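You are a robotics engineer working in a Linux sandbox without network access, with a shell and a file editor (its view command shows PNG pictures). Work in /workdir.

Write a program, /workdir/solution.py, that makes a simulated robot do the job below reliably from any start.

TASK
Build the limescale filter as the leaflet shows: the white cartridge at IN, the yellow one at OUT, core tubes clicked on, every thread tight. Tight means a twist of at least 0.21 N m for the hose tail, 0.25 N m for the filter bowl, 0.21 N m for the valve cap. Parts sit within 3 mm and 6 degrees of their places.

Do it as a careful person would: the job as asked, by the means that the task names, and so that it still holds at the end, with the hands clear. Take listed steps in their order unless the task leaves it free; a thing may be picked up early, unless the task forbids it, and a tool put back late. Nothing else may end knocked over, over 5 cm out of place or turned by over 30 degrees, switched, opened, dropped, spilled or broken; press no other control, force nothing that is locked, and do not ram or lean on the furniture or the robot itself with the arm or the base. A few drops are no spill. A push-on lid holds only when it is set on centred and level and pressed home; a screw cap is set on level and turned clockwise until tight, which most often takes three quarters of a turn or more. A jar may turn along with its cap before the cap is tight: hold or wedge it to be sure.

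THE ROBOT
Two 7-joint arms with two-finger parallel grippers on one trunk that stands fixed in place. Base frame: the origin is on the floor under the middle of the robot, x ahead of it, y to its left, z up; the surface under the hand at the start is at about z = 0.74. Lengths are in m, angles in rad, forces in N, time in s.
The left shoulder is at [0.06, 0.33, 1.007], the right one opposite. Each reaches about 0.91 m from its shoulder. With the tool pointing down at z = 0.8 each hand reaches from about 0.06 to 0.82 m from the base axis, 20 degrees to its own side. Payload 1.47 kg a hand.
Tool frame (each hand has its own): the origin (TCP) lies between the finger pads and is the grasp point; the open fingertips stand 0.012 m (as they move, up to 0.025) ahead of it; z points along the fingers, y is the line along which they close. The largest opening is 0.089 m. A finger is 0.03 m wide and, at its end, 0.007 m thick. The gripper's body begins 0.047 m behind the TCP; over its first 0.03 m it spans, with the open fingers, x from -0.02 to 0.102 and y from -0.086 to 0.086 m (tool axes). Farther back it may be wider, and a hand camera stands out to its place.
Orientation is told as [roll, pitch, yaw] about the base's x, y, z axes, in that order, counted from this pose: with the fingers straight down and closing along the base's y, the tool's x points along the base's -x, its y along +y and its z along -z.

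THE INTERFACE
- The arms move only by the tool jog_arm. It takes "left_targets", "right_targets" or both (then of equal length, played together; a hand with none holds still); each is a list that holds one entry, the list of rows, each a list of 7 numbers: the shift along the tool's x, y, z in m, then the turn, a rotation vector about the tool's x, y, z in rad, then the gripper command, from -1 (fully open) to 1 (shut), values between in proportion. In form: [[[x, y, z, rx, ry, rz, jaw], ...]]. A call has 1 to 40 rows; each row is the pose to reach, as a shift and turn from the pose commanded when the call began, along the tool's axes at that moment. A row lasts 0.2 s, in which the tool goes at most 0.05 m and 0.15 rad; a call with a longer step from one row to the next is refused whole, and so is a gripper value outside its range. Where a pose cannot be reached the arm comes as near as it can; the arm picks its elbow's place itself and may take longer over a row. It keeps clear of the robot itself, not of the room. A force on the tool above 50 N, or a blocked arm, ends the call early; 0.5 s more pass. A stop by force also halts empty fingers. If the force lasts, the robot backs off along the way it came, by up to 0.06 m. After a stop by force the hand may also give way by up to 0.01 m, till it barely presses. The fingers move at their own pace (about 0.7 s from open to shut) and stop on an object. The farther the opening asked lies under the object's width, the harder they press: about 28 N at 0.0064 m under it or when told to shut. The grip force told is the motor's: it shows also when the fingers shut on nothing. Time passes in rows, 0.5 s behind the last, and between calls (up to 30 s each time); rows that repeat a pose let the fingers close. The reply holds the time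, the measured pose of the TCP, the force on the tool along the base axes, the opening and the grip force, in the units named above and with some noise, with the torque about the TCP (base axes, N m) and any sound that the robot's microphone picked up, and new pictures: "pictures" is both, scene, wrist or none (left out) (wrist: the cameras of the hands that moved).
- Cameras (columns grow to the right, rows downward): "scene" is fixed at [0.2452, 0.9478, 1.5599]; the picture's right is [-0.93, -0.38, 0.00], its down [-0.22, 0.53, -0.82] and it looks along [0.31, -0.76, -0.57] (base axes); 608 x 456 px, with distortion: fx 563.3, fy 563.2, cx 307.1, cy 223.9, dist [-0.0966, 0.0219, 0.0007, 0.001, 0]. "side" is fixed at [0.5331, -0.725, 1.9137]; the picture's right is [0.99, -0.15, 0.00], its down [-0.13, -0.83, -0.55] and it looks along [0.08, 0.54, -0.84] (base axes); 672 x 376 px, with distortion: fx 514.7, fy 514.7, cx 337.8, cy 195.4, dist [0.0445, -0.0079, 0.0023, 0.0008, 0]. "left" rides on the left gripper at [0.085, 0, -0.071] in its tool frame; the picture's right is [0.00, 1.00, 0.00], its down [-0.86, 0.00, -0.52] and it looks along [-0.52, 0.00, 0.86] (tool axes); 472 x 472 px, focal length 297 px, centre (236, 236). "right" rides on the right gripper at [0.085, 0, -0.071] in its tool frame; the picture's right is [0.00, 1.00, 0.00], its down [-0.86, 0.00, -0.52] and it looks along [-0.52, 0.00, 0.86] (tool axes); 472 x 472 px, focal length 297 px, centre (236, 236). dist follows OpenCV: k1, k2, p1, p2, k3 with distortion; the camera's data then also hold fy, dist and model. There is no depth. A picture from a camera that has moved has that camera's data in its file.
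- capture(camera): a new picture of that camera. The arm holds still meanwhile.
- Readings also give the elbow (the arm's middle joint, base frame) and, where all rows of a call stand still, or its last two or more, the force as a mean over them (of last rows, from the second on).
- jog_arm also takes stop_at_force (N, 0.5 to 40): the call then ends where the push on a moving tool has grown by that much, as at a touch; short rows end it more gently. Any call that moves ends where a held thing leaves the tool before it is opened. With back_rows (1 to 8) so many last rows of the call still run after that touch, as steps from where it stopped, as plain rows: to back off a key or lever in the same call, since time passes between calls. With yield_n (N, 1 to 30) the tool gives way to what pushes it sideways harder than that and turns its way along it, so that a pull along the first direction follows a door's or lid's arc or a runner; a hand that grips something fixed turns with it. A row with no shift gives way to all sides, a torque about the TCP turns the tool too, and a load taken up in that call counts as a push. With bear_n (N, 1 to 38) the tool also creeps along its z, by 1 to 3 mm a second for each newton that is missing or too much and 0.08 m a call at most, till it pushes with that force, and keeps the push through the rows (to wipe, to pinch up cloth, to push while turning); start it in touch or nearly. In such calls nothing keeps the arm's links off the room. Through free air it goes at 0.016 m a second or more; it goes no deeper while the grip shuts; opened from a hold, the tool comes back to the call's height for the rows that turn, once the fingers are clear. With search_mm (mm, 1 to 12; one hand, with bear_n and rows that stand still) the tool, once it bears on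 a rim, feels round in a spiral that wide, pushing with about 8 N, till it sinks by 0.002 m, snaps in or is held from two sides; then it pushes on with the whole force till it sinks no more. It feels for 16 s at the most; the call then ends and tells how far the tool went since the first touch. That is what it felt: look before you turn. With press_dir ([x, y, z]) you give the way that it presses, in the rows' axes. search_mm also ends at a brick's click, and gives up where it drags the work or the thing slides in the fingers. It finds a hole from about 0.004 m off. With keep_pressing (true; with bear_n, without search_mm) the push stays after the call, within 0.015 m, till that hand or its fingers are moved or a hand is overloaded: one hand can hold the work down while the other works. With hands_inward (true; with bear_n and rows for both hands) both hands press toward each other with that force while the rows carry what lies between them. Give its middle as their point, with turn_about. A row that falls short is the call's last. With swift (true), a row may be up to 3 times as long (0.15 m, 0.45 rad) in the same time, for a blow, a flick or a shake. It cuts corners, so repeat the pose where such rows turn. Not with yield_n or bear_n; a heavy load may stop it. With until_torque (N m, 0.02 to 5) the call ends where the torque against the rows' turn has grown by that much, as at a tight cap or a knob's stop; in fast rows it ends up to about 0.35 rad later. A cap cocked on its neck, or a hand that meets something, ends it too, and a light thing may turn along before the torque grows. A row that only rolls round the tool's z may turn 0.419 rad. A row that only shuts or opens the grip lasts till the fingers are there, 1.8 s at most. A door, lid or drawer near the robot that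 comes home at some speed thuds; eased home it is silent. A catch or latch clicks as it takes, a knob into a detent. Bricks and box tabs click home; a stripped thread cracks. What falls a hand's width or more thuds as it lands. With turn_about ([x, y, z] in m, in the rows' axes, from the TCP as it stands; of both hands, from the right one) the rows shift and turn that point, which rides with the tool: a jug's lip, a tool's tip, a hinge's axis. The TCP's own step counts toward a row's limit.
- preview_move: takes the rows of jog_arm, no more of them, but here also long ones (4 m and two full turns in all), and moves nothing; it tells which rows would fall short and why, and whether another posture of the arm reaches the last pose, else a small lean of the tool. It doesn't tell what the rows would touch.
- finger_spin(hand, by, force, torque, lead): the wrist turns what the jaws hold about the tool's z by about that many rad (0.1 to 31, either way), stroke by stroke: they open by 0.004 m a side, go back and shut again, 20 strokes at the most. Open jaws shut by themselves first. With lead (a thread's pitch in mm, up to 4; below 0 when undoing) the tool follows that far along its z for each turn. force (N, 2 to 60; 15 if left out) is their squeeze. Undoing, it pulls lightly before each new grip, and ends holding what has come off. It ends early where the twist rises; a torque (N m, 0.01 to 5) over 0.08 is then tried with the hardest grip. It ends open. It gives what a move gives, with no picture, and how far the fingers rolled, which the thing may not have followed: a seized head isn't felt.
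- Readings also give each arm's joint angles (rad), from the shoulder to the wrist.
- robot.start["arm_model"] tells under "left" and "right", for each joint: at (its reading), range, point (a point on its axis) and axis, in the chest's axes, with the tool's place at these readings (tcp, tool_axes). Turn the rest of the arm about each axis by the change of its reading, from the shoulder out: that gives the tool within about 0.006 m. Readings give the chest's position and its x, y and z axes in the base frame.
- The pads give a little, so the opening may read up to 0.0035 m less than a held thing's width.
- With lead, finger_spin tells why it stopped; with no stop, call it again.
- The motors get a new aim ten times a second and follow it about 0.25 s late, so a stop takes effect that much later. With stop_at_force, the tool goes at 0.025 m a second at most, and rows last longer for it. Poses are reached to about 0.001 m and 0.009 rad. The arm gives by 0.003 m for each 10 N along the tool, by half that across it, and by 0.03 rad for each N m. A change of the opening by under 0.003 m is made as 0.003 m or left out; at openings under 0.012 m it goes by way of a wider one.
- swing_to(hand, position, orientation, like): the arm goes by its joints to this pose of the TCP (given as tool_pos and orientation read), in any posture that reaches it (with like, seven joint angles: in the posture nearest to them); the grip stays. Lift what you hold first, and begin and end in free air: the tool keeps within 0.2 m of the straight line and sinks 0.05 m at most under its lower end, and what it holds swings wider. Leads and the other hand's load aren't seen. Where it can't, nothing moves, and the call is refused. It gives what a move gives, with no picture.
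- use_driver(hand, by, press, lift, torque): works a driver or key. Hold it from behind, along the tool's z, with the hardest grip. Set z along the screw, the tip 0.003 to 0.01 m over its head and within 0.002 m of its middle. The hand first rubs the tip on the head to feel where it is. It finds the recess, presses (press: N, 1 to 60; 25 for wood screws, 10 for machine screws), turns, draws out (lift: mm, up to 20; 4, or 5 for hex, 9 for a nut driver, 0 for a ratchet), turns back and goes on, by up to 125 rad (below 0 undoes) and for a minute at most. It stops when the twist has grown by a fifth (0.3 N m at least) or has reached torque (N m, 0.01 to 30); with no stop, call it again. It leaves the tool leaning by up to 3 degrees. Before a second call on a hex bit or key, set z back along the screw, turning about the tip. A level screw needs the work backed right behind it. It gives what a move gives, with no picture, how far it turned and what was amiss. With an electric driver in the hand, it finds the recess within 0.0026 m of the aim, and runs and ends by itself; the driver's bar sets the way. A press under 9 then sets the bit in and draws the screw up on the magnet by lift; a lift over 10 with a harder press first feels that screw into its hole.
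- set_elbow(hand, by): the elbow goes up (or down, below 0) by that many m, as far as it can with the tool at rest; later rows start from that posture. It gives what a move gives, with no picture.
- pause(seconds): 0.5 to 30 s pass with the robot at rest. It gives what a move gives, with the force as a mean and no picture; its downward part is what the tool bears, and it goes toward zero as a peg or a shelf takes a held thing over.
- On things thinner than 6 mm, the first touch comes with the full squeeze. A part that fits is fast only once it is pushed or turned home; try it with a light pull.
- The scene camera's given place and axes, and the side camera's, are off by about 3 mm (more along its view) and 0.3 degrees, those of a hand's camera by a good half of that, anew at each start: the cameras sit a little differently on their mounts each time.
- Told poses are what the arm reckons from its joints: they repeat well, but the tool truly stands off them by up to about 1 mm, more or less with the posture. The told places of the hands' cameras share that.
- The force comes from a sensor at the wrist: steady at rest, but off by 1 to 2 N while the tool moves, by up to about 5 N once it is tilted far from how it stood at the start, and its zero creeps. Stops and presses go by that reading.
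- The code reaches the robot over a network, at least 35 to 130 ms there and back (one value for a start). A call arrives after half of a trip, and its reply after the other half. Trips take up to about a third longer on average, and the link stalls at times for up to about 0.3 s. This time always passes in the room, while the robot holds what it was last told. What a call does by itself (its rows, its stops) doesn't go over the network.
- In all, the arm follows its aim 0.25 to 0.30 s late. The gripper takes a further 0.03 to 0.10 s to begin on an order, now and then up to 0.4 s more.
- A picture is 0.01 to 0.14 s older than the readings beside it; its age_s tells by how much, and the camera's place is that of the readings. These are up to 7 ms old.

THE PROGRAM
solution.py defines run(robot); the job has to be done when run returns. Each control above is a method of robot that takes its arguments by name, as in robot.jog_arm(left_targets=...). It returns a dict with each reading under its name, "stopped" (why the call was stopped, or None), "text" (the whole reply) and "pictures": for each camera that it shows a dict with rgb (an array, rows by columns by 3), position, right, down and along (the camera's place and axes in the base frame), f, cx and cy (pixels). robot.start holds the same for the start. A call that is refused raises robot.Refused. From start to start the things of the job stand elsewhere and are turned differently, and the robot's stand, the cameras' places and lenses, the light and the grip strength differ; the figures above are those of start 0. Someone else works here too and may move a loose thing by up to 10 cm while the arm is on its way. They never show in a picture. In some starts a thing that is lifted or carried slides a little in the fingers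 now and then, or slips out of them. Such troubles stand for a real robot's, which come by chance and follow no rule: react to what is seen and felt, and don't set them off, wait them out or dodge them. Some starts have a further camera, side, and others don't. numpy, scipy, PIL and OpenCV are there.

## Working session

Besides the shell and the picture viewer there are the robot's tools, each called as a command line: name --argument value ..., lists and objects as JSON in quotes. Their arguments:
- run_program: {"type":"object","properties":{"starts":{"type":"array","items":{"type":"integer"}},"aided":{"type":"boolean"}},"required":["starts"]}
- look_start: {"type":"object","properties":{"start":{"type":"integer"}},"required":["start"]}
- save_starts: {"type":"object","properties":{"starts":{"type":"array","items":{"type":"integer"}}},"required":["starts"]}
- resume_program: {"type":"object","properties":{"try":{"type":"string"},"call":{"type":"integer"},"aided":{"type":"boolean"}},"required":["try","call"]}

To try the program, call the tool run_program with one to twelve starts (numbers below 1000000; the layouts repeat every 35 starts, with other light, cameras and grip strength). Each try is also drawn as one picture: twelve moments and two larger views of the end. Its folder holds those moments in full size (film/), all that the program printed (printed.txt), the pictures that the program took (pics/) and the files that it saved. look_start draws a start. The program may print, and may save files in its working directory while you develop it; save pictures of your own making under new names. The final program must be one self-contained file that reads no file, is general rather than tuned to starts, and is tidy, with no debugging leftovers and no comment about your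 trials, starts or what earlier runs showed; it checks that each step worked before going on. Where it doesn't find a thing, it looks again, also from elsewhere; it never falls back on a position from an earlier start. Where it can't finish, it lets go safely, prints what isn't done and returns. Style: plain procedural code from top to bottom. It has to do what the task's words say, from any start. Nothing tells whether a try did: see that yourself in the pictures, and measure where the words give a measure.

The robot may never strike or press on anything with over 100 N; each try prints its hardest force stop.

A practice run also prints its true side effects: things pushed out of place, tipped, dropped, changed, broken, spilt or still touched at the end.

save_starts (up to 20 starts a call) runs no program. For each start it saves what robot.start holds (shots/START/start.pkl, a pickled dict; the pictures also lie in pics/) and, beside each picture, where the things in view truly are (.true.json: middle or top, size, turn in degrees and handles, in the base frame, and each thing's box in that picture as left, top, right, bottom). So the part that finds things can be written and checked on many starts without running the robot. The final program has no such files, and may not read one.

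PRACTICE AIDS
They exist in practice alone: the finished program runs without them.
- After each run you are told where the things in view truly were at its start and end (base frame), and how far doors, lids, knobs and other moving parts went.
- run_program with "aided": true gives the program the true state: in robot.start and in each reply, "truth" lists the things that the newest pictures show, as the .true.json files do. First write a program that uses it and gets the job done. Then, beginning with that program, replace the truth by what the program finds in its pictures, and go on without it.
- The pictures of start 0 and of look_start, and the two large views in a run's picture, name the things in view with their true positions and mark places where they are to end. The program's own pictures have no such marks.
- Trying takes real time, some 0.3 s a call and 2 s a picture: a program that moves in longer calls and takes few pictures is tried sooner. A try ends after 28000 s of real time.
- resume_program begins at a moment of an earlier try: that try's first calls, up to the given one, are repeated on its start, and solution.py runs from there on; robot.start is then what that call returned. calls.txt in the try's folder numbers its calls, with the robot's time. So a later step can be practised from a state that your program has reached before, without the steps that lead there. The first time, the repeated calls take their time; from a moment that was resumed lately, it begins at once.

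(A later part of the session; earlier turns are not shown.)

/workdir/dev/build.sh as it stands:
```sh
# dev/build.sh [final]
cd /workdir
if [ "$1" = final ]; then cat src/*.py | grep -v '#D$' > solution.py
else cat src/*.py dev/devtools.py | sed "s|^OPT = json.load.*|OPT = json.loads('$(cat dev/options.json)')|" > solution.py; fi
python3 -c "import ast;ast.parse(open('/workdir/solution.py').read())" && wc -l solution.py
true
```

View /workdir/pics/m.png

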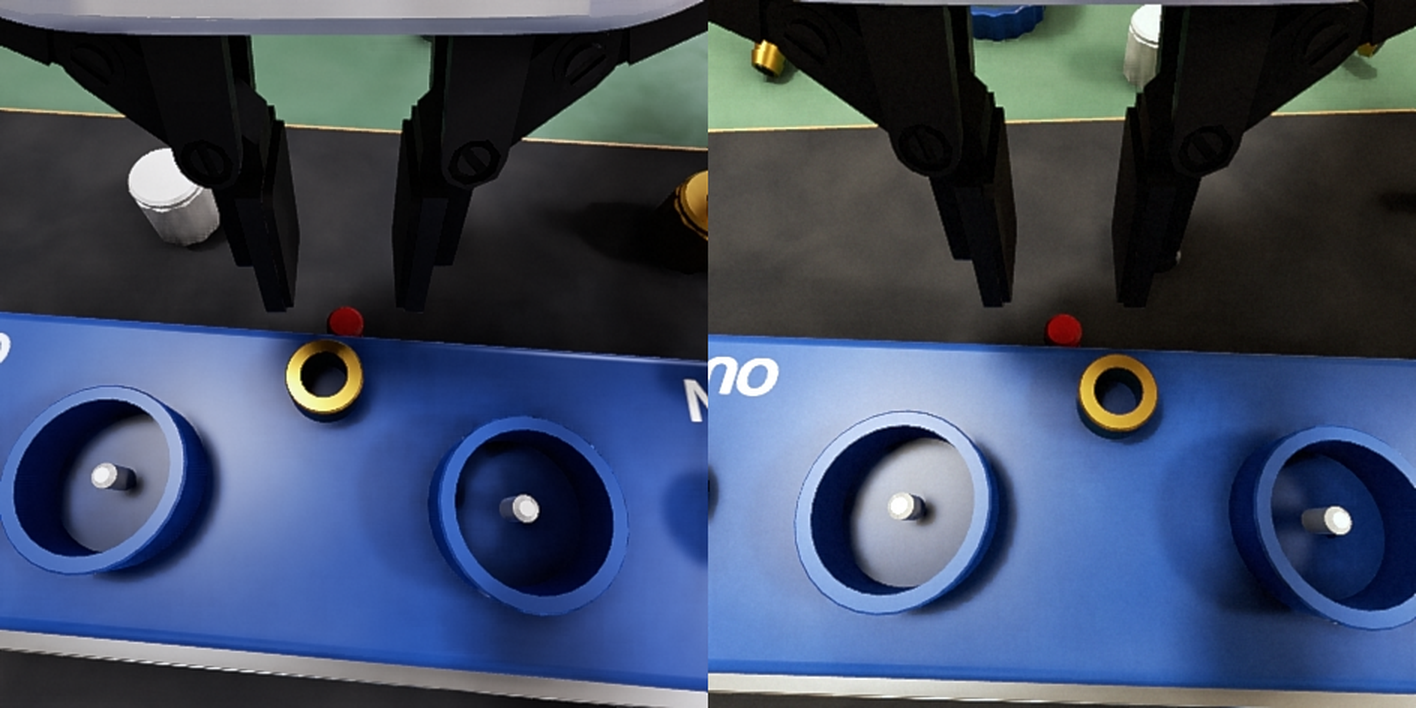

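```bash
cd /workdir; cat > dev/options.json <<'EOF'
{"troubles": 20, "real": 14000, "by": {"409": {"pull": 0.036}}}
EOF
sh dev/build.sh; awk 'length>120 && !/#D$/' src/*.py; for d in runs/03[0-4]_*; do echo -n "$(basename $d) L$(( ${d##*start} % 35 )): "; tail -1 $d/printed.txt 2>/dev/null | cut -c1-60 | tr '\n' ' '; grep -c TROUBLE $d/log.txt 2>/dev/null; done
```

```text
2330 solution.py
030_start224 L14: The filter is built. 3
030_start225 L15: The filter is built. 0
030_start229 L19: The filter is built. 0
030_start240 L30: The filter is built. 0
031_start246 L1: The filter is built. 1
031_start250 L5: The filter is built. 2
031_start253 L8: The filter is built. 1
031_start258 L13: The filter is built. 0
031_start267 L22: The filter is built. 2
031_start272 L27: The filter is built. 0
031_start276 L31: The filter is built. 1
031_start279 L34: The filter is built. 3
032_start280 L0: The filter is built. 3
032_start286 L6: The filter is built. 2
032_start289 L9: Not done: tail at the OUT port, gasket at the IN neck, gaske 8
032_start294 L14: The filter is built. 2
032_start295 L15: The filter is built. 1
032_start296 L16: The filter is built. 2
032_start298 L18: The filter is built. 3
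032_start299 L19: Not done: bowl at the IN neck, bowl at the OUT neck. 13
032_start300 L20: The filter is built. 1
032_start305 L25: The filter is built. 1
032_start306 L26: The filter is built. 0
032_start309 L29: The filter is built. 4
033_start289 L9: The filter is built. 0
033_start299 L19: The filter is built. 1
033_start317 L2: 1
033_start318 L3: 1
033_start320 L5: 4
033_start322 L7: 0
033_start325 L10: 1
033_start326 L11: 0
033_start336 L21: The filter is built. 0
033_start338 L23: The filter is built. 1
033_start339 L24: The filter is built. 1
033_start347 L32: The filter is built. 7
034_start352 L2: 1
034_start353 L3: Trouble: the bowl is not where it was. 1
034_start355 L5: 3
034_start356 L6: 0
034_start357 L7: 2
034_start364 L14: The filter is built. 1
034_start371 L21: The filter is built. 1
034_start373 L23: 0
034_start374 L24: Not done: ring at the OUT neck, bowl at the IN neck, bowl at 10
034_start377 L27: 0
034_start378 L28: The filter is built. 0
034_start382 L32: The filter is built. 3
```

run_program --starts '[409,444,417,412,410,399,408,406,385,393,397,400]'

```text
start 409: the program ran to its end; ended at 1481 s after 669 calls; force stops 0; side effects: none; picture: runs/035_start409/film.png
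truly, at the start (base frame, m): filter head middle [0.736, 0.079, 0.772], turned 90.0 degrees; mesh strainer middle [0.561, 0.147, 0.758], turned -117.0 degrees; bowl gasket middle [0.69, 0.382, 0.757], turned -90.0 degrees; string cartridge middle [0.657, -0.13, 0.779], turned -131.0 degrees; centring ring middle [0.473, 0.372, 0.746], turned -137.0 degrees; mesh strainer middle [0.547, -0.021, 0.758], turned -138.0 degrees; bowl gasket middle [0.69, -0.218, 0.757], turned -90.0 degrees; crystal cartridge middle [0.662, 0.284, 0.779], turned 44.0 degrees; centring ring middle [0.592, -0.256, 0.753], turned 147.0 degrees; bypass valve middle [0.466, 0.161, 0.752], turned -12.0 degrees; hose tail middle [0.562, 0.211, 0.763], turned -177.0 degrees; core tube middle [0.605, 0.297, 0.784], turned -90.0 degrees; filter bowl middle [0.765, 0.317, 0.786], turned -90.0 degrees; hose tail middle [0.59, -0.058, 0.771], turned -90.0 degrees; core tube middle [0.605, -0.133, 0.784], turned -90.0 degrees; filter bowl middle [0.791, -0.164, 0.774], turned -142.0 degrees
truly, at the end (base frame, m): filter head middle [0.705, 0.097, 0.772], turned 91.0 degrees; mesh strainer middle [0.699, 0.215, 0.792], turned -135.0 degrees; bowl gasket middle [0.701, 0.149, 0.783], turned -3.0 degrees; string cartridge middle [0.702, 0.045, 0.813], turned 92.0 degrees; centring ring middle [0.701, 0.149, 0.851], turned -148.0 degrees; mesh strainer middle [0.703, -0.021, 0.792], turned -152.0 degrees; bowl gasket middle [0.701, 0.045, 0.783], turned 113.0 degrees; crystal cartridge middle [0.701, 0.149, 0.813], turned 51.0 degrees; centring ring middle [0.701, 0.045, 0.851], turned 124.0 degrees; bypass valve middle [0.731, 0.097, 0.793], turned -51.0 degrees; hose tail middle [0.7, 0.215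, 0.806], turned 160.0 degrees; core tube middle [0.7, 0.149, 0.818], turned -95.0 degrees; filter bowl middle [0.7, 0.149, 0.824], turned -172.0 degrees; hose tail middle [0.702, -0.021, 0.806], turned -94.0 degrees; core tube middle [0.702, 0.045, 0.818], turned -131.0 degrees; filter bowl middle [0.702, 0.045, 0.824], turned -40.0 degrees
Trouble: the part slipped out of the fingers.
Trouble: the part slipped out of the fingers.
The filter is built.

start 444: the program ran to its end; ended at 1335 s after 577 calls; force stops 0; side effects: none; picture: runs/035_start444/film.png
truly, at the start (base frame, m): filter head middle [0.736, 0.079, 0.772], turned 90.0 degrees; mesh strainer middle [0.561, 0.147, 0.758], turned -117.0 degrees; bowl gasket middle [0.69, 0.382, 0.757], turned -90.0 degrees; string cartridge middle [0.657, -0.13, 0.779], turned -131.0 degrees; centring ring middle [0.473, 0.372, 0.746], turned -137.0 degrees; mesh strainer middle [0.547, -0.021, 0.758], turned -138.0 degrees; bowl gasket middle [0.69, -0.218, 0.757], turned -90.0 degrees; crystal cartridge middle [0.662, 0.284, 0.779], turned 44.0 degrees; centring ring middle [0.592, -0.256, 0.753], turned 147.0 degrees; bypass valve middle [0.466, 0.161, 0.752], turned -12.0 degrees; hose tail middle [0.562, 0.211, 0.763], turned -177.0 degrees; core tube middle [0.605, 0.297, 0.784], turned -90.0 degrees; filter bowl middle [0.765, 0.317, 0.786], turned -90.0 degrees; hose tail middle [0.59, -0.058, 0.771], turned -90.0 degrees; core tube middle [0.605, -0.133, 0.784], turned -90.0 degrees; filter bowl middle [0.791, -0.164, 0.774], turned -142.0 degrees
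truly, at the end (base frame, m): filter head middle [0.697, 0.098, 0.772], turned 90.0 degrees; mesh strainer middle [0.693, 0.216, 0.792], turned -121.0 degrees; bowl gasket middle [0.693, 0.151, 0.783], turned -107.0 degrees; string cartridge middle [0.694, 0.046, 0.813], turned -139.0 degrees; centring ring middle [0.693, 0.151, 0.851], turned -143.0 degrees; mesh strainer middle [0.694, -0.02, 0.792], turned -133.0 degrees; bowl gasket middle [0.693, 0.047, 0.783], turned 112.0 degrees; crystal cartridge middle [0.693, 0.15, 0.813], turned 51.0 degrees; centring ring middle [0.694, 0.046, 0.851], turned 136.0 degrees; bypass valve middle [0.723, 0.098, 0.793], turned -30.0 degrees; hose tail middle [0.693, 0.216, 0.806], turned 161.0 degrees; core tube middle [0.693, 0.15, 0.818], turned -86.0 degrees; filter bowl middle [0.693, 0.15, 0.824], turned 113.0 degrees; hose tail middle [0.693, -0.02, 0.806], turned -112.0 degrees; core tube middle [0.693, 0.046, 0.818], turned -123.0 degrees; filter bowl middle [0.693, 0.046, 0.824], turned -21.0 degrees
The filter is built.

start 417: the program ran to its end; ended at 1453 s after 721 calls; force stops 0; side effects: none; picture: runs/035_start417/film.png
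truly, at the start (base frame, m): filter head middle [0.663, 0.001, 0.772], turned 92.0 degrees; mesh strainer middle [0.424, 0.062, 0.751], turned 110.0 degrees; bowl gasket middle [0.64, 0.282, 0.757], turned -90.0 degrees; string cartridge middle [0.61, -0.243, 0.779], turned -91.0 degrees; centring ring middle [0.476, 0.28, 0.751], turned -131.0 degrees; mesh strainer middle [0.477, 0.106, 0.751], turned -36.0 degrees; bowl gasket middle [0.64, -0.318, 0.757], turned -90.0 degrees; crystal cartridge middle [0.6, 0.21, 0.779], turned -101.0 degrees; centring ring middle [0.403, -0.397, 0.746], turned -160.0 degrees; bypass valve middle [0.409, -0.116, 0.752], turned 169.0 degrees; hose tail middle [0.546, 0.051, 0.763], turned 53.0 degrees; core tube middle [0.555, 0.197, 0.784], turned -90.0 degrees; filter bowl middle [0.715, 0.217, 0.786], turned -90.0 degrees; hose tail middle [0.526, -0.159, 0.763], turned 21.0 degrees; core tube middle [0.555, -0.233, 0.784], turned -90.0 degrees; filter bowl middle [0.503, -0.231, 0.772], turned -81.0 degrees
truly, at the end (base frame, m): filter head middle [0.659, 0.003, 0.772], turned 92.0 degrees; mesh strainer middle [0.659, -0.115, 0.792], turned 96.0 degrees; bowl gasket middle [0.653, 0.054, 0.783], turned -151.0 degrees; string cartridge middle [0.657, -0.049, 0.813], turned -76.0 degrees; centring ring middle [0.653, 0.054, 0.851], turned 138.0 degrees; mesh strainer middle [0.651, 0.12, 0.792], turned -30.0 degrees; bowl gasket middle [0.657, -0.05, 0.783], turned -42.0 degrees; crystal cartridge middle [0.653, 0.054, 0.813], turned -110.0 degrees; centring ring middle [0.656, -0.05, 0.851], turned -122.0 degrees; bypass valve middle [0.684, 0.004, 0.793], turned -160.0 degrees; hose tail middle [0.658, -0.115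, 0.806], turned 84.0 degrees; core tube middle [0.653, 0.055, 0.819], turned -85.0 degrees; filter bowl middle [0.653, 0.055, 0.824], turned -113.0 degrees; hose tail middle [0.651, 0.121, 0.806], turned 115.0 degrees; core tube middle [0.656, -0.049, 0.819], turned -77.0 degrees; filter bowl middle [0.656, -0.049, 0.824], turned 103.0 degrees
Trouble: the bowl was met too early.
Trouble: the part slipped out of the fingers.
Trouble: the part slipped out of the fingers.
Trouble: the part slipped out of the fingers.
The filter is built.

start 412: the program ran to its end; ended at 1342 s after 603 calls; force stops 0; side effects: none; picture: runs/035_start412/film.png
truly, at the start (base frame, m): filter head middle [0.701, 0.032, 0.772], turned -90.0 degrees; mesh strainer middle [0.52, 0.008, 0.751], turned -1.0 degrees; bowl gasket middle [0.69, 0.332, 0.757], turned -90.0 degrees; string cartridge middle [0.645, -0.198, 0.779], turned 85.0 degrees; centring ring middle [0.587, 0.301, 0.753], turned 41.0 degrees; mesh strainer middle [0.482, 0.004, 0.751], turned 157.0 degrees; bowl gasket middle [0.69, -0.268, 0.757], turned -90.0 degrees; crystal cartridge middle [0.699, 0.217, 0.779], turned -10.0 degrees; centring ring middle [0.563, -0.28, 0.753], turned 113.0 degrees; bypass valve middle [0.517, 0.079, 0.752], turned -82.0 degrees; hose tail middle [0.575, -0.004, 0.763], turned -80.0 degrees; core tube middle [0.605, 0.247, 0.784], turned -90.0 degrees; filter bowl middle [0.765, 0.267, 0.786], turned -90.0 degrees; hose tail middle [0.543, -0.113, 0.763], turned -158.0 degrees; core tube middle [0.605, -0.183, 0.784], turned -90.0 degrees; filter bowl middle [0.826, -0.243, 0.772], turned -4.0 degrees
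truly, at the end (base frame, m): filter head middle [0.677, 0.022, 0.772], turned -90.0 degrees; mesh strainer middle [0.68, 0.14, 0.792], turned 5.0 degrees; bowl gasket middle [0.681, 0.073, 0.783], turned -54.0 degrees; string cartridge middle [0.681, 0.073, 0.813], turned -174.0 degrees; centring ring middle [0.681, 0.074, 0.851], turned 49.0 degrees; mesh strainer middle [0.681, -0.096, 0.792], turned 158.0 degrees; bowl gasket middle [0.682, -0.031, 0.783], turned -22.0 degrees; crystal cartridge middle [0.681, -0.031, 0.813], turned -156.0 degrees; centring ring middle [0.682, -0.03, 0.851], turned 138.0 degrees; bypass valve middle [0.651, 0.022, 0.793], turned -99.0 degrees; hose tail middle [0.68, 0.14, 0.806], turned 52.0 degrees; core tube middle [0.681, 0.074, 0.819], turned -96.0 degrees; filter bowl middle [0.681, 0.074, 0.824], turned 23.0 degrees; hose tail middle [0.682, -0.096, 0.806], turned 12.0 degrees; core tube middle [0.681, -0.03, 0.819], turned -79.0 degrees; filter bowl middle [0.681, -0.03, 0.824], turned -63.0 degrees
Trouble: the part slipped out of the fingers.
The filter is built.

start 410: the program ran to its end; ended at 1285 s after 609 calls; force stops 0; side effects: none; picture: runs/035_start410/film.png
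truly, at the start (base frame, m): filter head middle [0.727, 0.183, 0.772], turned -78.0 degrees; mesh strainer middle [0.497, 0.173, 0.751], turned -84.0 degrees; bowl gasket middle [0.69, 0.482, 0.757], turned -90.0 degrees; string cartridge middle [0.68, -0.028, 0.779], turned -90.0 degrees; centring ring middle [0.606, 0.507, 0.753], turned -31.0 degrees; mesh strainer middle [0.546, 0.14, 0.758], turned 117.0 degrees; bowl gasket middle [0.69, -0.118, 0.757], turned -90.0 degrees; crystal cartridge middle [0.653, 0.395, 0.779], turned 103.0 degrees; centring ring middle [0.471, -0.127, 0.746], turned 2.0 degrees; bypass valve middle [0.5, 0.206, 0.752], turned -146.0 degrees; hose tail middle [0.589, 0.154, 0.763], turned -87.0 degrees; core tube middle [0.605, 0.397, 0.784], turned -90.0 degrees; filter bowl middle [0.774, 0.405, 0.774], turned -105.0 degrees; hose tail middle [0.528, -0.038, 0.756], turned -31.0 degrees; core tube middle [0.605, -0.033, 0.784], turned -90.0 degrees; filter bowl middle [0.771, -0.093, 0.774], turned -135.0 degrees
truly, at the end (base frame, m): filter head middle [0.687, 0.193, 0.772], turned -82.0 degrees; mesh strainer middle [0.675, 0.31, 0.792], turned -84.0 degrees; bowl gasket middle [0.684, 0.245, 0.783], turned -66.0 degrees; string cartridge middle [0.684, 0.245, 0.813], turned 160.0 degrees; centring ring middle [0.684, 0.245, 0.851], turned -38.0 degrees; mesh strainer middle [0.708, 0.077, 0.792], turned 107.0 degrees; bowl gasket middle [0.698, 0.142, 0.783], turned 178.0 degrees; crystal cartridge middle [0.698, 0.142, 0.813], turned 82.0 degrees; centring ring middle [0.699, 0.142, 0.851], turned 66.0 degrees; bypass valve middle [0.662, 0.19, 0.793], turned -164.0 degrees; hose tail middle [0.674, 0.31, 0.806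], turned -120.0 degrees; core tube middle [0.684, 0.245, 0.818], turned -85.0 degrees; filter bowl middle [0.684, 0.245, 0.824], turned -95.0 degrees; hose tail middle [0.708, 0.077, 0.806], turned 51.0 degrees; core tube middle [0.699, 0.142, 0.818], turned -55.0 degrees; filter bowl middle [0.699, 0.142, 0.824], turned -23.0 degrees
Trouble: the part slipped out of the fingers.
Trouble: the bowl is not where it was.
The filter is built.

start 399: the program ran to its end; ended at 1212 s after 553 calls; force stops 0; side effects: none; picture: runs/035_start399/film.png
truly, at the start (base frame, m): filter head middle [0.651, 0.082, 0.772], turned -90.0 degrees; mesh strainer middle [0.44, 0.219, 0.751], turned 131.0 degrees; bowl gasket middle [0.64, 0.382, 0.757], turned -90.0 degrees; string cartridge middle [0.625, -0.147, 0.779], turned -179.0 degrees; centring ring middle [0.441, 0.375, 0.746], turned -166.0 degrees; mesh strainer middle [0.522, 0.187, 0.758], turned -145.0 degrees; bowl gasket middle [0.64, -0.218, 0.757], turned -90.0 degrees; crystal cartridge middle [0.641, 0.269, 0.779], turned 30.0 degrees; centring ring middle [0.519, -0.245, 0.753], turned 164.0 degrees; bypass valve middle [0.53, -0.029, 0.759], turned 96.0 degrees; hose tail middle [0.419, 0.033, 0.756], turned 4.0 degrees; core tube middle [0.555, 0.297, 0.784], turned -90.0 degrees; filter bowl middle [0.715, 0.317, 0.786], turned -90.0 degrees; hose tail middle [0.724, -0.233, 0.763], turned 4.0 degrees; core tube middle [0.555, -0.133, 0.784], turned -90.0 degrees; filter bowl middle [0.725, -0.145, 0.774], turned 140.0 degrees
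truly, at the end (base frame, m): filter head middle [0.652, 0.083, 0.772], turned -91.0 degrees; mesh strainer middle [0.658, 0.201, 0.792], turned 138.0 degrees; bowl gasket middle [0.657, 0.135, 0.783], turned -54.0 degrees; string cartridge middle [0.657, 0.135, 0.813], turned -178.0 degrees; centring ring middle [0.657, 0.135, 0.851], turned 164.0 degrees; mesh strainer middle [0.654, -0.034, 0.792], turned -142.0 degrees; bowl gasket middle [0.654, 0.031, 0.783], turned -33.0 degrees; crystal cartridge middle [0.655, 0.031, 0.813], turned 19.0 degrees; centring ring middle [0.655, 0.031, 0.851], turned -175.0 degrees; bypass valve middle [0.626, 0.084, 0.793], turned 109.0 degrees; hose tail middle [0.658, 0.201, 0.806], turned 47.0 degrees; core tube middle [0.657, 0.135, 0.819], turned -101.0 degrees; filter bowl middle [0.657, 0.135, 0.824], turned -111.0 degrees; hose tail middle [0.653, -0.035, 0.806], turned -38.0 degrees; core tube middle [0.655, 0.031, 0.819], turned -84.0 degrees; filter bowl middle [0.655, 0.031, 0.824], turned 134.0 degrees
Trouble: the part slipped out of the fingers.
Trouble: the part slipped out of the fingers.
The filter is built.

start 408: the program ran to its end; ended at 1392 s after 645 calls; force stops 0; side effects: none; picture: runs/035_start408/film.png
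truly, at the start (base frame, m): filter head middle [0.701, 0.132, 0.772], turned -90.0 degrees; mesh strainer middle [0.544, 0.132, 0.758], turned -134.0 degrees; bowl gasket middle [0.69, 0.432, 0.757], turned -90.0 degrees; string cartridge middle [0.755, -0.174, 0.779], turned 113.0 degrees; centring ring middle [0.529, 0.432, 0.751], turned 96.0 degrees; mesh strainer middle [0.461, 0.047, 0.751], turned -34.0 degrees; bowl gasket middle [0.69, -0.168, 0.757], turned -90.0 degrees; crystal cartridge middle [0.68, 0.342, 0.779], turned -90.0 degrees; centring ring middle [0.429, -0.154, 0.746], turned 3.0 degrees; bypass valve middle [0.557, 0.172, 0.759], turned 138.0 degrees; hose tail middle [0.463, 0.171, 0.755], turned -121.0 degrees; core tube middle [0.605, 0.347, 0.784], turned -90.0 degrees; filter bowl middle [0.749, 0.35, 0.774], turned -10.0 degrees; hose tail middle [0.65, -0.096, 0.763], turned 87.0 degrees; core tube middle [0.605, -0.083, 0.784], turned -90.0 degrees; filter bowl middle [0.827, -0.087, 0.772], turned 11.0 degrees
truly, at the end (base frame, m): filter head middle [0.69, 0.138, 0.772], turned -92.0 degrees; mesh strainer middle [0.697, 0.256, 0.792], turned -110.0 degrees; bowl gasket middle [0.696, 0.19, 0.783], turned -147.0 degrees; string cartridge middle [0.695, 0.189, 0.813], turned 98.0 degrees; centring ring middle [0.695, 0.189, 0.851], turned 19.0 degrees; mesh strainer middle [0.69, 0.019, 0.792], turned -52.0 degrees; bowl gasket middle [0.692, 0.087, 0.783], turned 143.0 degrees; crystal cartridge middle [0.693, 0.086, 0.813], turned -116.0 degrees; centring ring middle [0.693, 0.086, 0.851], turned 41.0 degrees; bypass valve middle [0.664, 0.138, 0.793], turned 140.0 degrees; hose tail middle [0.698, 0.256, 0.806],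 turned 45.0 degrees; core tube middle [0.695, 0.19, 0.819], turned -106.0 degrees; filter bowl middle [0.695, 0.19, 0.824], turned 98.0 degrees; hose tail middle [0.69, 0.02, 0.806], turned 116.0 degrees; core tube middle [0.692, 0.086, 0.819], turned -70.0 degrees; filter bowl middle [0.692, 0.086, 0.824], turned 130.0 degrees
The filter is built.

start 406: the program ran to its end; ended at 1209 s after 531 calls; force stops 0; side effects: none; picture: runs/035_start406/film.png
truly, at the start (base frame, m): filter head middle [0.639, 0.111, 0.772], turned 84.0 degrees; mesh strainer middle [0.41, 0.036, 0.751], turned -55.0 degrees; bowl gasket middle [0.64, 0.382, 0.757], turned -90.0 degrees; string cartridge middle [0.67, -0.139, 0.779], turned 122.0 degrees; centring ring middle [0.497, 0.35, 0.753], turned 73.0 degrees; mesh strainer middle [0.428, 0.098, 0.751], turned -144.0 degrees; bowl gasket middle [0.64, -0.218, 0.757], turned -90.0 degrees; crystal cartridge middle [0.602, 0.307, 0.779], turned 7.0 degrees; centring ring middle [0.533, -0.284, 0.751], turned 25.0 degrees; bypass valve middle [0.507, 0.151, 0.759], turned 32.0 degrees; hose tail middle [0.467, 0.001, 0.756], turned -89.0 degrees; core tube middle [0.555, 0.297, 0.784], turned -90.0 degrees; filter bowl middle [0.715, 0.317, 0.786], turned -90.0 degrees; hose tail middle [0.517, -0.068, 0.763], turned -97.0 degrees; core tube middle [0.555, -0.133, 0.784], turned -90.0 degrees; filter bowl middle [0.741, -0.13, 0.774], turned 93.0 degrees
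truly, at the end (base frame, m): filter head middle [0.643, 0.11, 0.772], turned 85.0 degrees; mesh strainer middle [0.628, -0.007, 0.792], turned -70.0 degrees; bowl gasket middle [0.644, 0.162, 0.783], turned -156.0 degrees; string cartridge middle [0.634, 0.058, 0.813], turned 153.0 degrees; centring ring middle [0.644, 0.162, 0.851], turned 62.0 degrees; mesh strainer middle [0.65, 0.227, 0.792], turned -168.0 degrees; bowl gasket middle [0.634, 0.058, 0.783], turned -36.0 degrees; crystal cartridge middle [0.644, 0.162, 0.813], turned -2.0 degrees; centring ring middle [0.634, 0.058, 0.851], turned -17.0 degrees; bypass valve middle [0.669, 0.108, 0.793], turned 9.0 degrees; hose tail middle [0.628, -0.007, 0.806], turned -127.0 degrees; core tube middle [0.644, 0.162, 0.819], turned -93.0 degrees; filter bowl middle [0.644, 0.162, 0.824], turned -109.0 degrees; hose tail middle [0.65, 0.228, 0.806], turned 55.0 degrees; core tube middle [0.634, 0.059, 0.819], turned -76.0 degrees; filter bowl middle [0.634, 0.059, 0.824], turned -112.0 degrees
The filter is built.

start 385: the program ran to its end; ended at 1464 s after 643 calls; force stops 0; side effects: none; picture: runs/035_start385/film.png
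truly, at the start (base frame, m): filter head middle [0.701, -0.018, 0.772], turned -90.0 degrees; mesh strainer middle [0.552, 0.112, 0.758], turned 85.0 degrees; bowl gasket middle [0.69, 0.282, 0.757], turned -90.0 degrees; string cartridge middle [0.65, -0.245, 0.779], turned 117.0 degrees; centring ring middle [0.605, 0.282, 0.753], turned -90.0 degrees; mesh strainer middle [0.478, 0.018, 0.751], turned 45.0 degrees; bowl gasket middle [0.69, -0.318, 0.757], turned -90.0 degrees; crystal cartridge middle [0.68, 0.192, 0.779], turned -90.0 degrees; centring ring middle [0.537, -0.334, 0.753], turned -35.0 degrees; bypass valve middle [0.581, 0.103, 0.759], turned -35.0 degrees; hose tail middle [0.444, -0.035, 0.756], turned 83.0 degrees; core tube middle [0.605, 0.197, 0.784], turned -90.0 degrees; filter bowl middle [0.765, 0.217, 0.786], turned -90.0 degrees; hose tail middle [0.554, -0.146, 0.763], turned 91.0 degrees; core tube middle [0.605, -0.233, 0.784], turned -90.0 degrees; filter bowl middle [0.771, -0.293, 0.774], turned -97.0 degrees
truly, at the end (base frame, m): filter head middle [0.679, -0.017, 0.772], turned -90.0 degrees; mesh strainer middle [0.682, 0.102, 0.792], turned 89.0 degrees; bowl gasket middle [0.683, 0.036, 0.783], turned -126.0 degrees; string cartridge middle [0.683, 0.035, 0.813], turned -17.0 degrees; centring ring middle [0.682, 0.035, 0.851], turned -109.0 degrees; mesh strainer middle [0.684, -0.134, 0.792], turned 43.0 degrees; bowl gasket middle [0.683, -0.069, 0.783], turned -27.0 degrees; crystal cartridge middle [0.683, -0.068, 0.813], turned 104.0 degrees; centring ring middle [0.683, -0.068, 0.851], turned -9.0 degrees; bypass valve middle [0.653, -0.017, 0.793], turned -45.0 degrees; hose tail middle [0.683, 0.101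, 0.806], turned -61.0 degrees; core tube middle [0.683, 0.035, 0.819], turned -104.0 degrees; filter bowl middle [0.683, 0.035, 0.824], turned 26.0 degrees; hose tail middle [0.684, -0.135, 0.806], turned 115.0 degrees; core tube middle [0.683, -0.069, 0.819], turned -78.0 degrees; filter bowl middle [0.683, -0.069, 0.824], turned -9.0 degrees
Trouble: the bowl is not where it was.
Trouble: the part slipped out of the fingers.
The filter is built.

start 393: the program ran to its end; ended at 1471 s after 685 calls; force stops 0; side effects: none; picture: runs/035_start393/film.png
truly, at the start (base frame, m): filter head middle [0.701, 0.082, 0.772], turned -90.0 degrees; mesh strainer middle [0.541, 0.104, 0.758], turned -29.0 degrees; bowl gasket middle [0.69, 0.382, 0.757], turned -90.0 degrees; string cartridge middle [0.693, -0.144, 0.779], turned -18.0 degrees; centring ring middle [0.49, 0.358, 0.746], turned -111.0 degrees; mesh strainer middle [0.541, 0.171, 0.758], turned -80.0 degrees; bowl gasket middle [0.69, -0.218, 0.757], turned -90.0 degrees; crystal cartridge middle [0.694, 0.288, 0.779], turned 147.0 degrees; centring ring middle [0.545, -0.226, 0.753], turned 135.0 degrees; bypass valve middle [0.489, 0.202, 0.752], turned 176.0 degrees; hose tail middle [0.59, 0.222, 0.771], turned -90.0 degrees; core tube middle [0.605, 0.297, 0.784], turned -90.0 degrees; filter bowl middle [0.775, 0.299, 0.774], turned 133.0 degrees; hose tail middle [0.562, -0.047, 0.763], turned -39.0 degrees; core tube middle [0.605, -0.133, 0.784], turned -90.0 degrees; filter bowl middle [0.798, -0.151, 0.774], turned 73.0 degrees
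truly, at the end (base frame, m): filter head middle [0.676, 0.088, 0.772], turned -95.0 degrees; mesh strainer middle [0.67, -0.031, 0.792], turned -41.0 degrees; bowl gasket middle [0.684, 0.14, 0.783], turned -161.0 degrees; string cartridge middle [0.683, 0.139, 0.813], turned -156.0 degrees; centring ring middle [0.684, 0.139, 0.851], turned -128.0 degrees; mesh strainer middle [0.69, 0.205, 0.792], turned -85.0 degrees; bowl gasket middle [0.676, 0.035, 0.783], turned -59.0 degrees; crystal cartridge middle [0.676, 0.036, 0.813], turned 130.0 degrees; centring ring middle [0.675, 0.035, 0.851], turned -21.0 degrees; bypass valve middle [0.649, 0.09, 0.793], turned 150.0 degrees; hose tail middle [0.689, 0.205, 0.806], turned -104.0 degrees; core tube middle [0.684, 0.139, 0.819], turned -107.0 degrees; filter bowl middle [0.684, 0.139, 0.824], turned 67.0 degrees; hose tail middle [0.67, -0.03, 0.806], turned -59.0 degrees; core tube middle [0.675, 0.036, 0.819], turned -141.0 degrees; filter bowl middle [0.675, 0.036, 0.824], turned 121.0 degrees
Trouble: the tail was met too early.
Trouble: the part slipped out of the fingers.
The filter is built.

start 397: the program ran to its end; ended at 1666 s after 789 calls; force stops 0; side effects: none; picture: runs/035_start397/film.png
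truly, at the start (base frame, m): filter head middle [0.701, 0.032, 0.772], turned -90.0 degrees; mesh strainer middle [0.519, 0.076, 0.748], turned -89.0 degrees; bowl gasket middle [0.69, 0.332, 0.757], turned -90.0 degrees; string cartridge middle [0.68, -0.178, 0.779], turned -90.0 degrees; centring ring middle [0.613, 0.303, 0.753], turned -156.0 degrees; mesh strainer middle [0.599, 0.003, 0.758], turned -15.0 degrees; bowl gasket middle [0.69, -0.268, 0.757], turned -90.0 degrees; crystal cartridge middle [0.683, 0.216, 0.779], turned -4.0 degrees; centring ring middle [0.533, -0.319, 0.753], turned 41.0 degrees; bypass valve middle [0.551, 0.007, 0.759], turned -86.0 degrees; hose tail middle [0.445, 0.024, 0.756], turned 20.0 degrees; core tube middle [0.605, 0.247, 0.784], turned -90.0 degrees; filter bowl middle [0.765, 0.267, 0.786], turned -90.0 degrees; hose tail middle [0.554, -0.104, 0.762], turned 36.0 degrees; core tube middle [0.605, -0.183, 0.784], turned -90.0 degrees; filter bowl middle [0.797, -0.237, 0.774], turned 130.0 degrees
truly, at the end (base frame, m): filter head middle [0.673, 0.026, 0.772], turned -89.0 degrees; mesh strainer middle [0.676, 0.144, 0.792], turned 20.0 degrees; bowl gasket middle [0.677, 0.078, 0.783], turned -53.0 degrees; string cartridge middle [0.677, 0.078, 0.813], turned 126.0 degrees; centring ring middle [0.677, 0.079, 0.851], turned -176.0 degrees; mesh strainer middle [0.679, -0.092, 0.792], turned -25.0 degrees; bowl gasket middle [0.678, -0.026, 0.783], turned -38.0 degrees; crystal cartridge middle [0.678, -0.026, 0.813], turned -85.0 degrees; centring ring middle [0.678, -0.025, 0.851], turned -8.0 degrees; bypass valve middle [0.648, 0.026, 0.793], turned -93.0 degrees; hose tail middle [0.676, 0.144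, 0.806], turned 63.0 degrees; core tube middle [0.677, 0.078, 0.819], turned -119.0 degrees; filter bowl middle [0.677, 0.078, 0.824], turned 22.0 degrees; hose tail middle [0.679, -0.092, 0.806], turned -154.0 degrees; core tube middle [0.678, -0.026, 0.819], turned -84.0 degrees; filter bowl middle [0.678, -0.026, 0.824], turned 7.0 degrees
Trouble: the cap was not between the fingers.
Trouble: the part slipped out of the fingers.
Trouble: the cap is not where it was.
The filter is built.

start 400: the program ran to its end; ended at 1446 s after 631 calls; force stops 0; side effects: none; picture: runs/035_start400/film.png
truly, at the start (base frame, m): filter head middle [0.701, 0.082, 0.772], turned -90.0 degrees; mesh strainer middle [0.591, 0.108, 0.758], turned 97.0 degrees; bowl gasket middle [0.69, 0.382, 0.757], turned -90.0 degrees; string cartridge middle [0.781, -0.17, 0.779], turned 180.0 degrees; centring ring middle [0.578, 0.375, 0.753], turned -2.0 degrees; mesh strainer middle [0.545, 0.171, 0.758], turned -92.0 degrees; bowl gasket middle [0.69, -0.218, 0.757], turned -90.0 degrees; crystal cartridge middle [0.68, 0.292, 0.779], turned -90.0 degrees; centring ring middle [0.617, -0.29, 0.75], turned 39.0 degrees; bypass valve middle [0.461, 0.08, 0.752], turned -8.0 degrees; hose tail middle [0.543, 0.095, 0.763], turned -135.0 degrees; core tube middle [0.605, 0.297, 0.784], turned -90.0 degrees; filter bowl middle [0.765, 0.317, 0.786], turned -90.0 degrees; hose tail middle [0.764, -0.26, 0.763], turned -1.0 degrees; core tube middle [0.605, -0.133, 0.784], turned -90.0 degrees; filter bowl middle [0.544, -0.128, 0.774], turned -87.0 degrees
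truly, at the end (base frame, m): filter head middle [0.676, 0.09, 0.772], turned -95.0 degrees; mesh strainer middle [0.67, -0.029, 0.792], turned 66.0 degrees; bowl gasket middle [0.685, 0.141, 0.783], turned -146.0 degrees; string cartridge middle [0.684, 0.141, 0.813], turned 172.0 degrees; centring ring middle [0.684, 0.14, 0.851], turned -15.0 degrees; mesh strainer middle [0.69, 0.206, 0.792], turned -112.0 degrees; bowl gasket middle [0.675, 0.038, 0.783], turned 166.0 degrees; crystal cartridge middle [0.676, 0.037, 0.813], turned -98.0 degrees; centring ring middle [0.676, 0.038, 0.851], turned -77.0 degrees; bypass valve middle [0.651, 0.091, 0.793], turned -18.0 degrees; hose tail middle [0.69, 0.207, 0.806], turned 53.0 degrees; core tube middle [0.684, 0.141, 0.819], turned -106.0 degrees; filter bowl middle [0.684, 0.141, 0.824], turned -108.0 degrees; hose tail middle [0.67, -0.028, 0.806], turned 30.0 degrees; core tube middle [0.676, 0.037, 0.819], turned -131.0 degrees; filter bowl middle [0.676, 0.037, 0.824], turned 134.0 degrees
The filter is built.
```

```bash
cd /workdir; for d in runs/035_*; do echo "== $(basename $d)"; grep -h 'tighten' $d/log.txt | awk '{n=0; m=0; for(i=7;i<=NF;i++){ if($i ~ /^-?[0-9]\.[0-9][0-9]$/){n++; if($i>m)m=$i; l=$i} } printf "%s/%d ", l, n}'; echo -n " clicks: "; grep -h 'press 2\|press 3' $d/log.txt | awk '{printf "%s:%s ", $5, ($0 ~ /snap/)?"snap":"-"}'; echo -n " lean: "; grep -c ' lean' $d/log.txt | tr '\n' ' '; echo -n " search: "; grep -c ' search' $d/log.txt | tr '\n' ' ';  echo -n " rubbed: "; grep -c ' rubbed' $d/log.txt | tr '\n' ' '; echo -n " gaskettips: "; grep -c ' gasket tips' $d/log.txt; done
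```

```text
== 035_start385
0.31/8 0.32/16 0.31/7 0.41/2 0.36/2  clicks: 20:snap 20:snap  lean: 0  search: 6  rubbed: 0  gaskettips: 0
== 035_start393
0.30/25 0.36/10 0.32/18 0.43/2 0.50/2  clicks: 20:snap 20:snap  lean: 0  search: 7  rubbed: 0  gaskettips: 0
== 035_start397
0.33/12 0.37/2 0.38/9 0.47/3 0.67/2  clicks: 20:snap 20:snap  lean: 0  search: 3  rubbed: 0  gaskettips: 1
== 035_start399
0.32/5 0.35/4 0.37/16 0.47/2 0.48/2  clicks: 20:snap 20:snap  lean: 0  search: 2  rubbed: 0  gaskettips: 0
== 035_start400
0.36/6 0.31/17 0.33/15 0.42/2 0.46/2  clicks: 20:snap 20:snap  lean: 0  search: 3  rubbed: 2  gaskettips: 2
== 035_start406
0.40/4 0.31/4 0.45/14 0.43/2 0.47/2  clicks: 20:snap 20:snap  lean: 0  search: 5  rubbed: 0  gaskettips: 0
== 035_start408
0.32/11 0.30/3 0.35/5 0.64/2 0.66/2  clicks: 20:snap 20:snap  lean: 0  search: 2  rubbed: 0  gaskettips: 0
== 035_start409
0.28/5 0.37/3 0.34/18 0.40/2 0.50/3  clicks: 20:snap 20:snap  lean: 2  search: 6  rubbed: 0  gaskettips: 0
== 035_start410
0.31/7 0.32/9 0.36/18 0.41/2 0.62/2  clicks: 20:snap 20:snap  lean: 0  search: 2  rubbed: 0  gaskettips: 0
== 035_start412
0.36/6 0.36/4 0.46/14 0.52/2 0.40/2  clicks: 20:snap 20:snap  lean: 0  search: 4  rubbed: 0  gaskettips: 0
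== 035_start417
0.41/7 0.32/4 0.39/14 0.80/2 0.69/2  clicks: 20:snap 20:snap  lean: 0  search: 5  rubbed: 0  gaskettips: 0
== 035_start444
0.34/6 0.32/2 0.32/3 0.53/2 0.69/2  clicks: 20:snap 20:snap  lean: 0  search: 4  rubbed: 0  gaskettips: 0
```

```bash
cd /workdir; for s in 417 410 385 393 397; do echo "== $s"; grep -B5 -A3 'TROUBLE' runs/035_start$s/log.txt | grep -v 'head 0\.\|NOTE\|nudge' | grep -B4 -A2 'TROUBLE the [a-z ]* \(was\|is\)' | cut -c1-200; done
```

```text
== 417
[54 90s r229]    confirm str(477.3,104.4,755.1 m0.73) -> str(476.3,104.5,754.1) 0.98 3
[54 90s r230] ===== stand_bowls_up
[56 97s r245] grip bow(504.0,-229.9,770.7 t90 y9 m1.19) right merit 2.79 [ 506.9 -226.9  783.5] [-3.03 -0.24  0.37] [ 2.   0.  13.3] [ 0.92  0.   -0.38]
[58 102s r254]    again bow(504.0,-229.9,770.7 t90 y9 m1.19) -> bow(501.7,-231.0,771.2 t90 y9) 1.08
[61 108s r270] TROUBLE the bowl was met too early
[66 112s r279]    elbow right [ 1.02 -0.08 -0.78  2.09 -0.06  1.1   0.3 ] [ 1.02 -0.08 -0.78  2.09 -0.06  1.1   0.3 ]
[68 114s r281]    elbow right [ 1.02 -0.08 -0.78  2.09 -0.06  1.1   0.3 ] [ 1.02 -0.08 -0.78  2.09 -0.06  1.1   0.3 ]
== 410
[521 1014s r2880]    seated ring [-0.2  0.5  0.9] 0.89 [0.63 1.  ]
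[521 1014s r2880] ===== fit bowl IN neck
[522 1014s r2881] grip bow(408.9,197.1,779.5) left merit 2.89 [408.9 197.1 807.4] [-2.99  0.   -0.  ] [ 0.   0.  27.8] [-0. -0. -1.]
[524 1018s r2887]    again bow(408.9,197.1,779.5) -> bow(412.2,197.7,779.5) 0.01
[524 1018s r2887] TROUBLE the bowl is not where it was
[534 1028s r2909] found bow(451.4,284.3,779.7 m0.86) missing []
[534 1028s r2909] ===== fit bowl IN neck
== 385
[55 102s r236]    confirm gas(690.8,279.7,757.1 m0.75) -> gas(690.7,280.2,757.2) 0.97 3
[55 102s r238] ===== stand_bowls_up
[57 110s r265] grip bow(769.5,-292.1,774.1 t91 y-97 m1.15) right merit 4.53 [ 768.5 -300.7  786.8] [ 1.45  0.66 -0.08] [ 1.   0.  15.3] [ 0.79  0.   -0.61]
[60 118s r284]    again bow(769.5,-292.1,774.1 t91 y-97 m1.15) -> bow(772.0,-282.1,774.1 t91 y-98) 0.14
[60 118s r284] TROUBLE the bowl is not where it was
[70 131s r313] found bow(778.1,-206.0,774.2 t91 y-83 m1.29) missing []
[70 131s r313] ===== stand_bowls_up
== 393
[270 571s r1876]    touched True [ 0.2 -0.7 -1.1]
[273 573s r1884]    again tai(457.5,-95.9,764.5) -> tai(458.2,-95.3,764.5) 1.07
[275 578s r1891] grip tai(458.2,-95.3,764.5) left merit 3.00 [458.2 -95.3 771.6] [ 0.84 -0.    0.  ] [0.  0.  7.1] [-0. -0. -1.]
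[277 583s r1907]    again tai(458.2,-95.3,764.5) -> tai(459.8,-97.9,764.6) 1.11
[280 590s r1919] TROUBLE the tail was met too early
[286 601s r1939]    elbow right [ 1.58 -0.04 -1.04  2.06 -0.04  1.11 -2.71] [ 1.58 -0.04 -1.04  2.06 -0.04  1.11 -2.71]
[288 602s r1941]    elbow right [ 1.58 -0.04 -1.04  2.06 -0.04  1.11 -2.71] [ 1.58 -0.04 -1.04  2.06 -0.04  1.11 -2.71]
== 397
[254 405s r1005]    reach 10.0 [-27.4  -7.2   0. ]
[255 405s r1006] grip cap(408.4,129.6,752.5) right merit 3.00 [408.4 129.6 771.8] [-1.83 -0.    0.  ] [ 0.   0.  19.3] [-0. -0. -1.]
[257 411s r1016]    again cap(408.4,129.6,752.5) -> cap(410.3,132.1,752.5) 0.84
[260 417s r1028]    closed 0.0351 [ 0.5  0.5 -0.1]
[262 419s r1032] TROUBLE the cap was not between the fingers
[273 436s r1066] found cap(410.5,134.0,754.0 t90 y-44 m1.24) missing []
[273 436s r1066] ===== fit cap valve port
--
[314 509s r1224] ===== fit cap valve port
[314 509s r1224]    reach 10.0 [-27.4  -7.2   0. ]
[315 509s r1228] grip cap(507.5,141.8,754.1 t90 y-104 m1.16) left merit 3.47 [504.1 127.9 770.9] [ 1.33  0.51 -0.13] [-4.   0.  21.8] [ 0.87  0.   -0.5 ]
[317 516s r1236]    again cap(507.5,141.8,754.1 t90 y-104 m1.16) -> cap(515.4,151.1,753.6 t87 y-101) 0.1
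[317 516s r1236] TROUBLE the cap is not where it was
[320 521s r1245]    swing left [ 0.35  0.21  0.33  1.82 -0.55  1.4  -0.97] [ 0.38  0.25  0.05  1.61 -0.01  1.28 -2.14] 
[321 522s r1247]    swing right [ 0.09  0.29 -0.51  1.59  0.14  1.3  -2.24] [-0.34  0.24 -0.01  1.62  0.    1.27 -2.14] 
```

```bash
cd /workdir; grep -n '' runs/035_start393/log.txt | sed -n '/\[255 /,/\[330 /p' | cut -c1-220 | head -50; grep -h 'tighten' runs/035_start409/log.txt | cut -c1-250; grep -h 'tighten' runs/035_start393/log.txt | cut -c1-250; ls runs/035_start393/ov | sed -n '20,45p' | tr '\n' ' '
```

```text
[200 388s r1098]    tighten zero 0.010 0.15 0.18 0.15 0.31 0.28 [-1.4  1.7  8.9] z 814.0
[248 542s r1586]    tighten zero 0.000 0.24 0.28 0.37 [-3.1 -3.1  7.6] z 813.6
[313 727s r2148]    tighten zero 0.000 0.15 0.22 0.27 0.27 0.31 0.26 0.25 0.20 0.22 0.18 0.16 0.13 0.10 0.08 0.04 0.09 0.26 0.34 [ 0.1 -2.7  3.3] z 810.2
[606 1295s r3746]    tighten zero 0.000 0.43 0.40 [-1.8 -1.7  8.6] z 851.9
[664 1473s r4265]    tighten zero 0.010 0.17 0.38 0.50 [-3.7 -1.5  9.7] z 852.8
[209 404s r1261]    tighten zero 0.010 0.05 0.07 0.10 0.14 0.14 0.16 0.17 0.21 0.26 0.28 0.30 0.26 0.23 0.22 0.18 0.18 0.16 0.12 0.12 0.08 0.03 0.14 0.17 0.30 0.30 [-1.1 -0.1  5. ] z 811.0
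[253 534s r1758]    tighten zero 0.010 0.09 0.11 0.07 0.06 0.00 0.03 0.03 0.23 0.29 0.36 [-3.   0.5  5.2] z 809.9
[344 765s r2385]    tighten zero 0.010 0.21 0.24 0.23 0.21 0.22 0.21 0.16 0.18 0.18 0.12 0.08 0.08 0.05 0.00 0.11 0.26 0.32 0.32 [0.6 0.1 3.6] z 810.1
[618 1284s r3882]    tighten zero 0.010 0.59 0.43 [-1.8  2.   9.2] z 851.8
[680 1463s r4407]    tighten zero 0.020 0.34 0.50 [-2.8  3.7  9.7] z 851.2
0155_0.jpg 0155_1.jpg 0158_2.jpg 0165_3.jpg 0213_4.jpg 0216_5.jpg 0223_6.jpg 0257_7.jpg 0262_8.jpg 0273_9.jpg 0277_0.jpg 0300_1.jpg 0307_2.jpg 0348_3.jpg 0351_4.jpg 0356_5.jpg 0360_6.jpg 0360_7.jpg 0367_8.jpg 0367_9.jpg 0371_0.jpg 0376_1.jpg 0383_2.jpg 0387_3.jpg 0392_4.jpg 0396_5.jpg 
```

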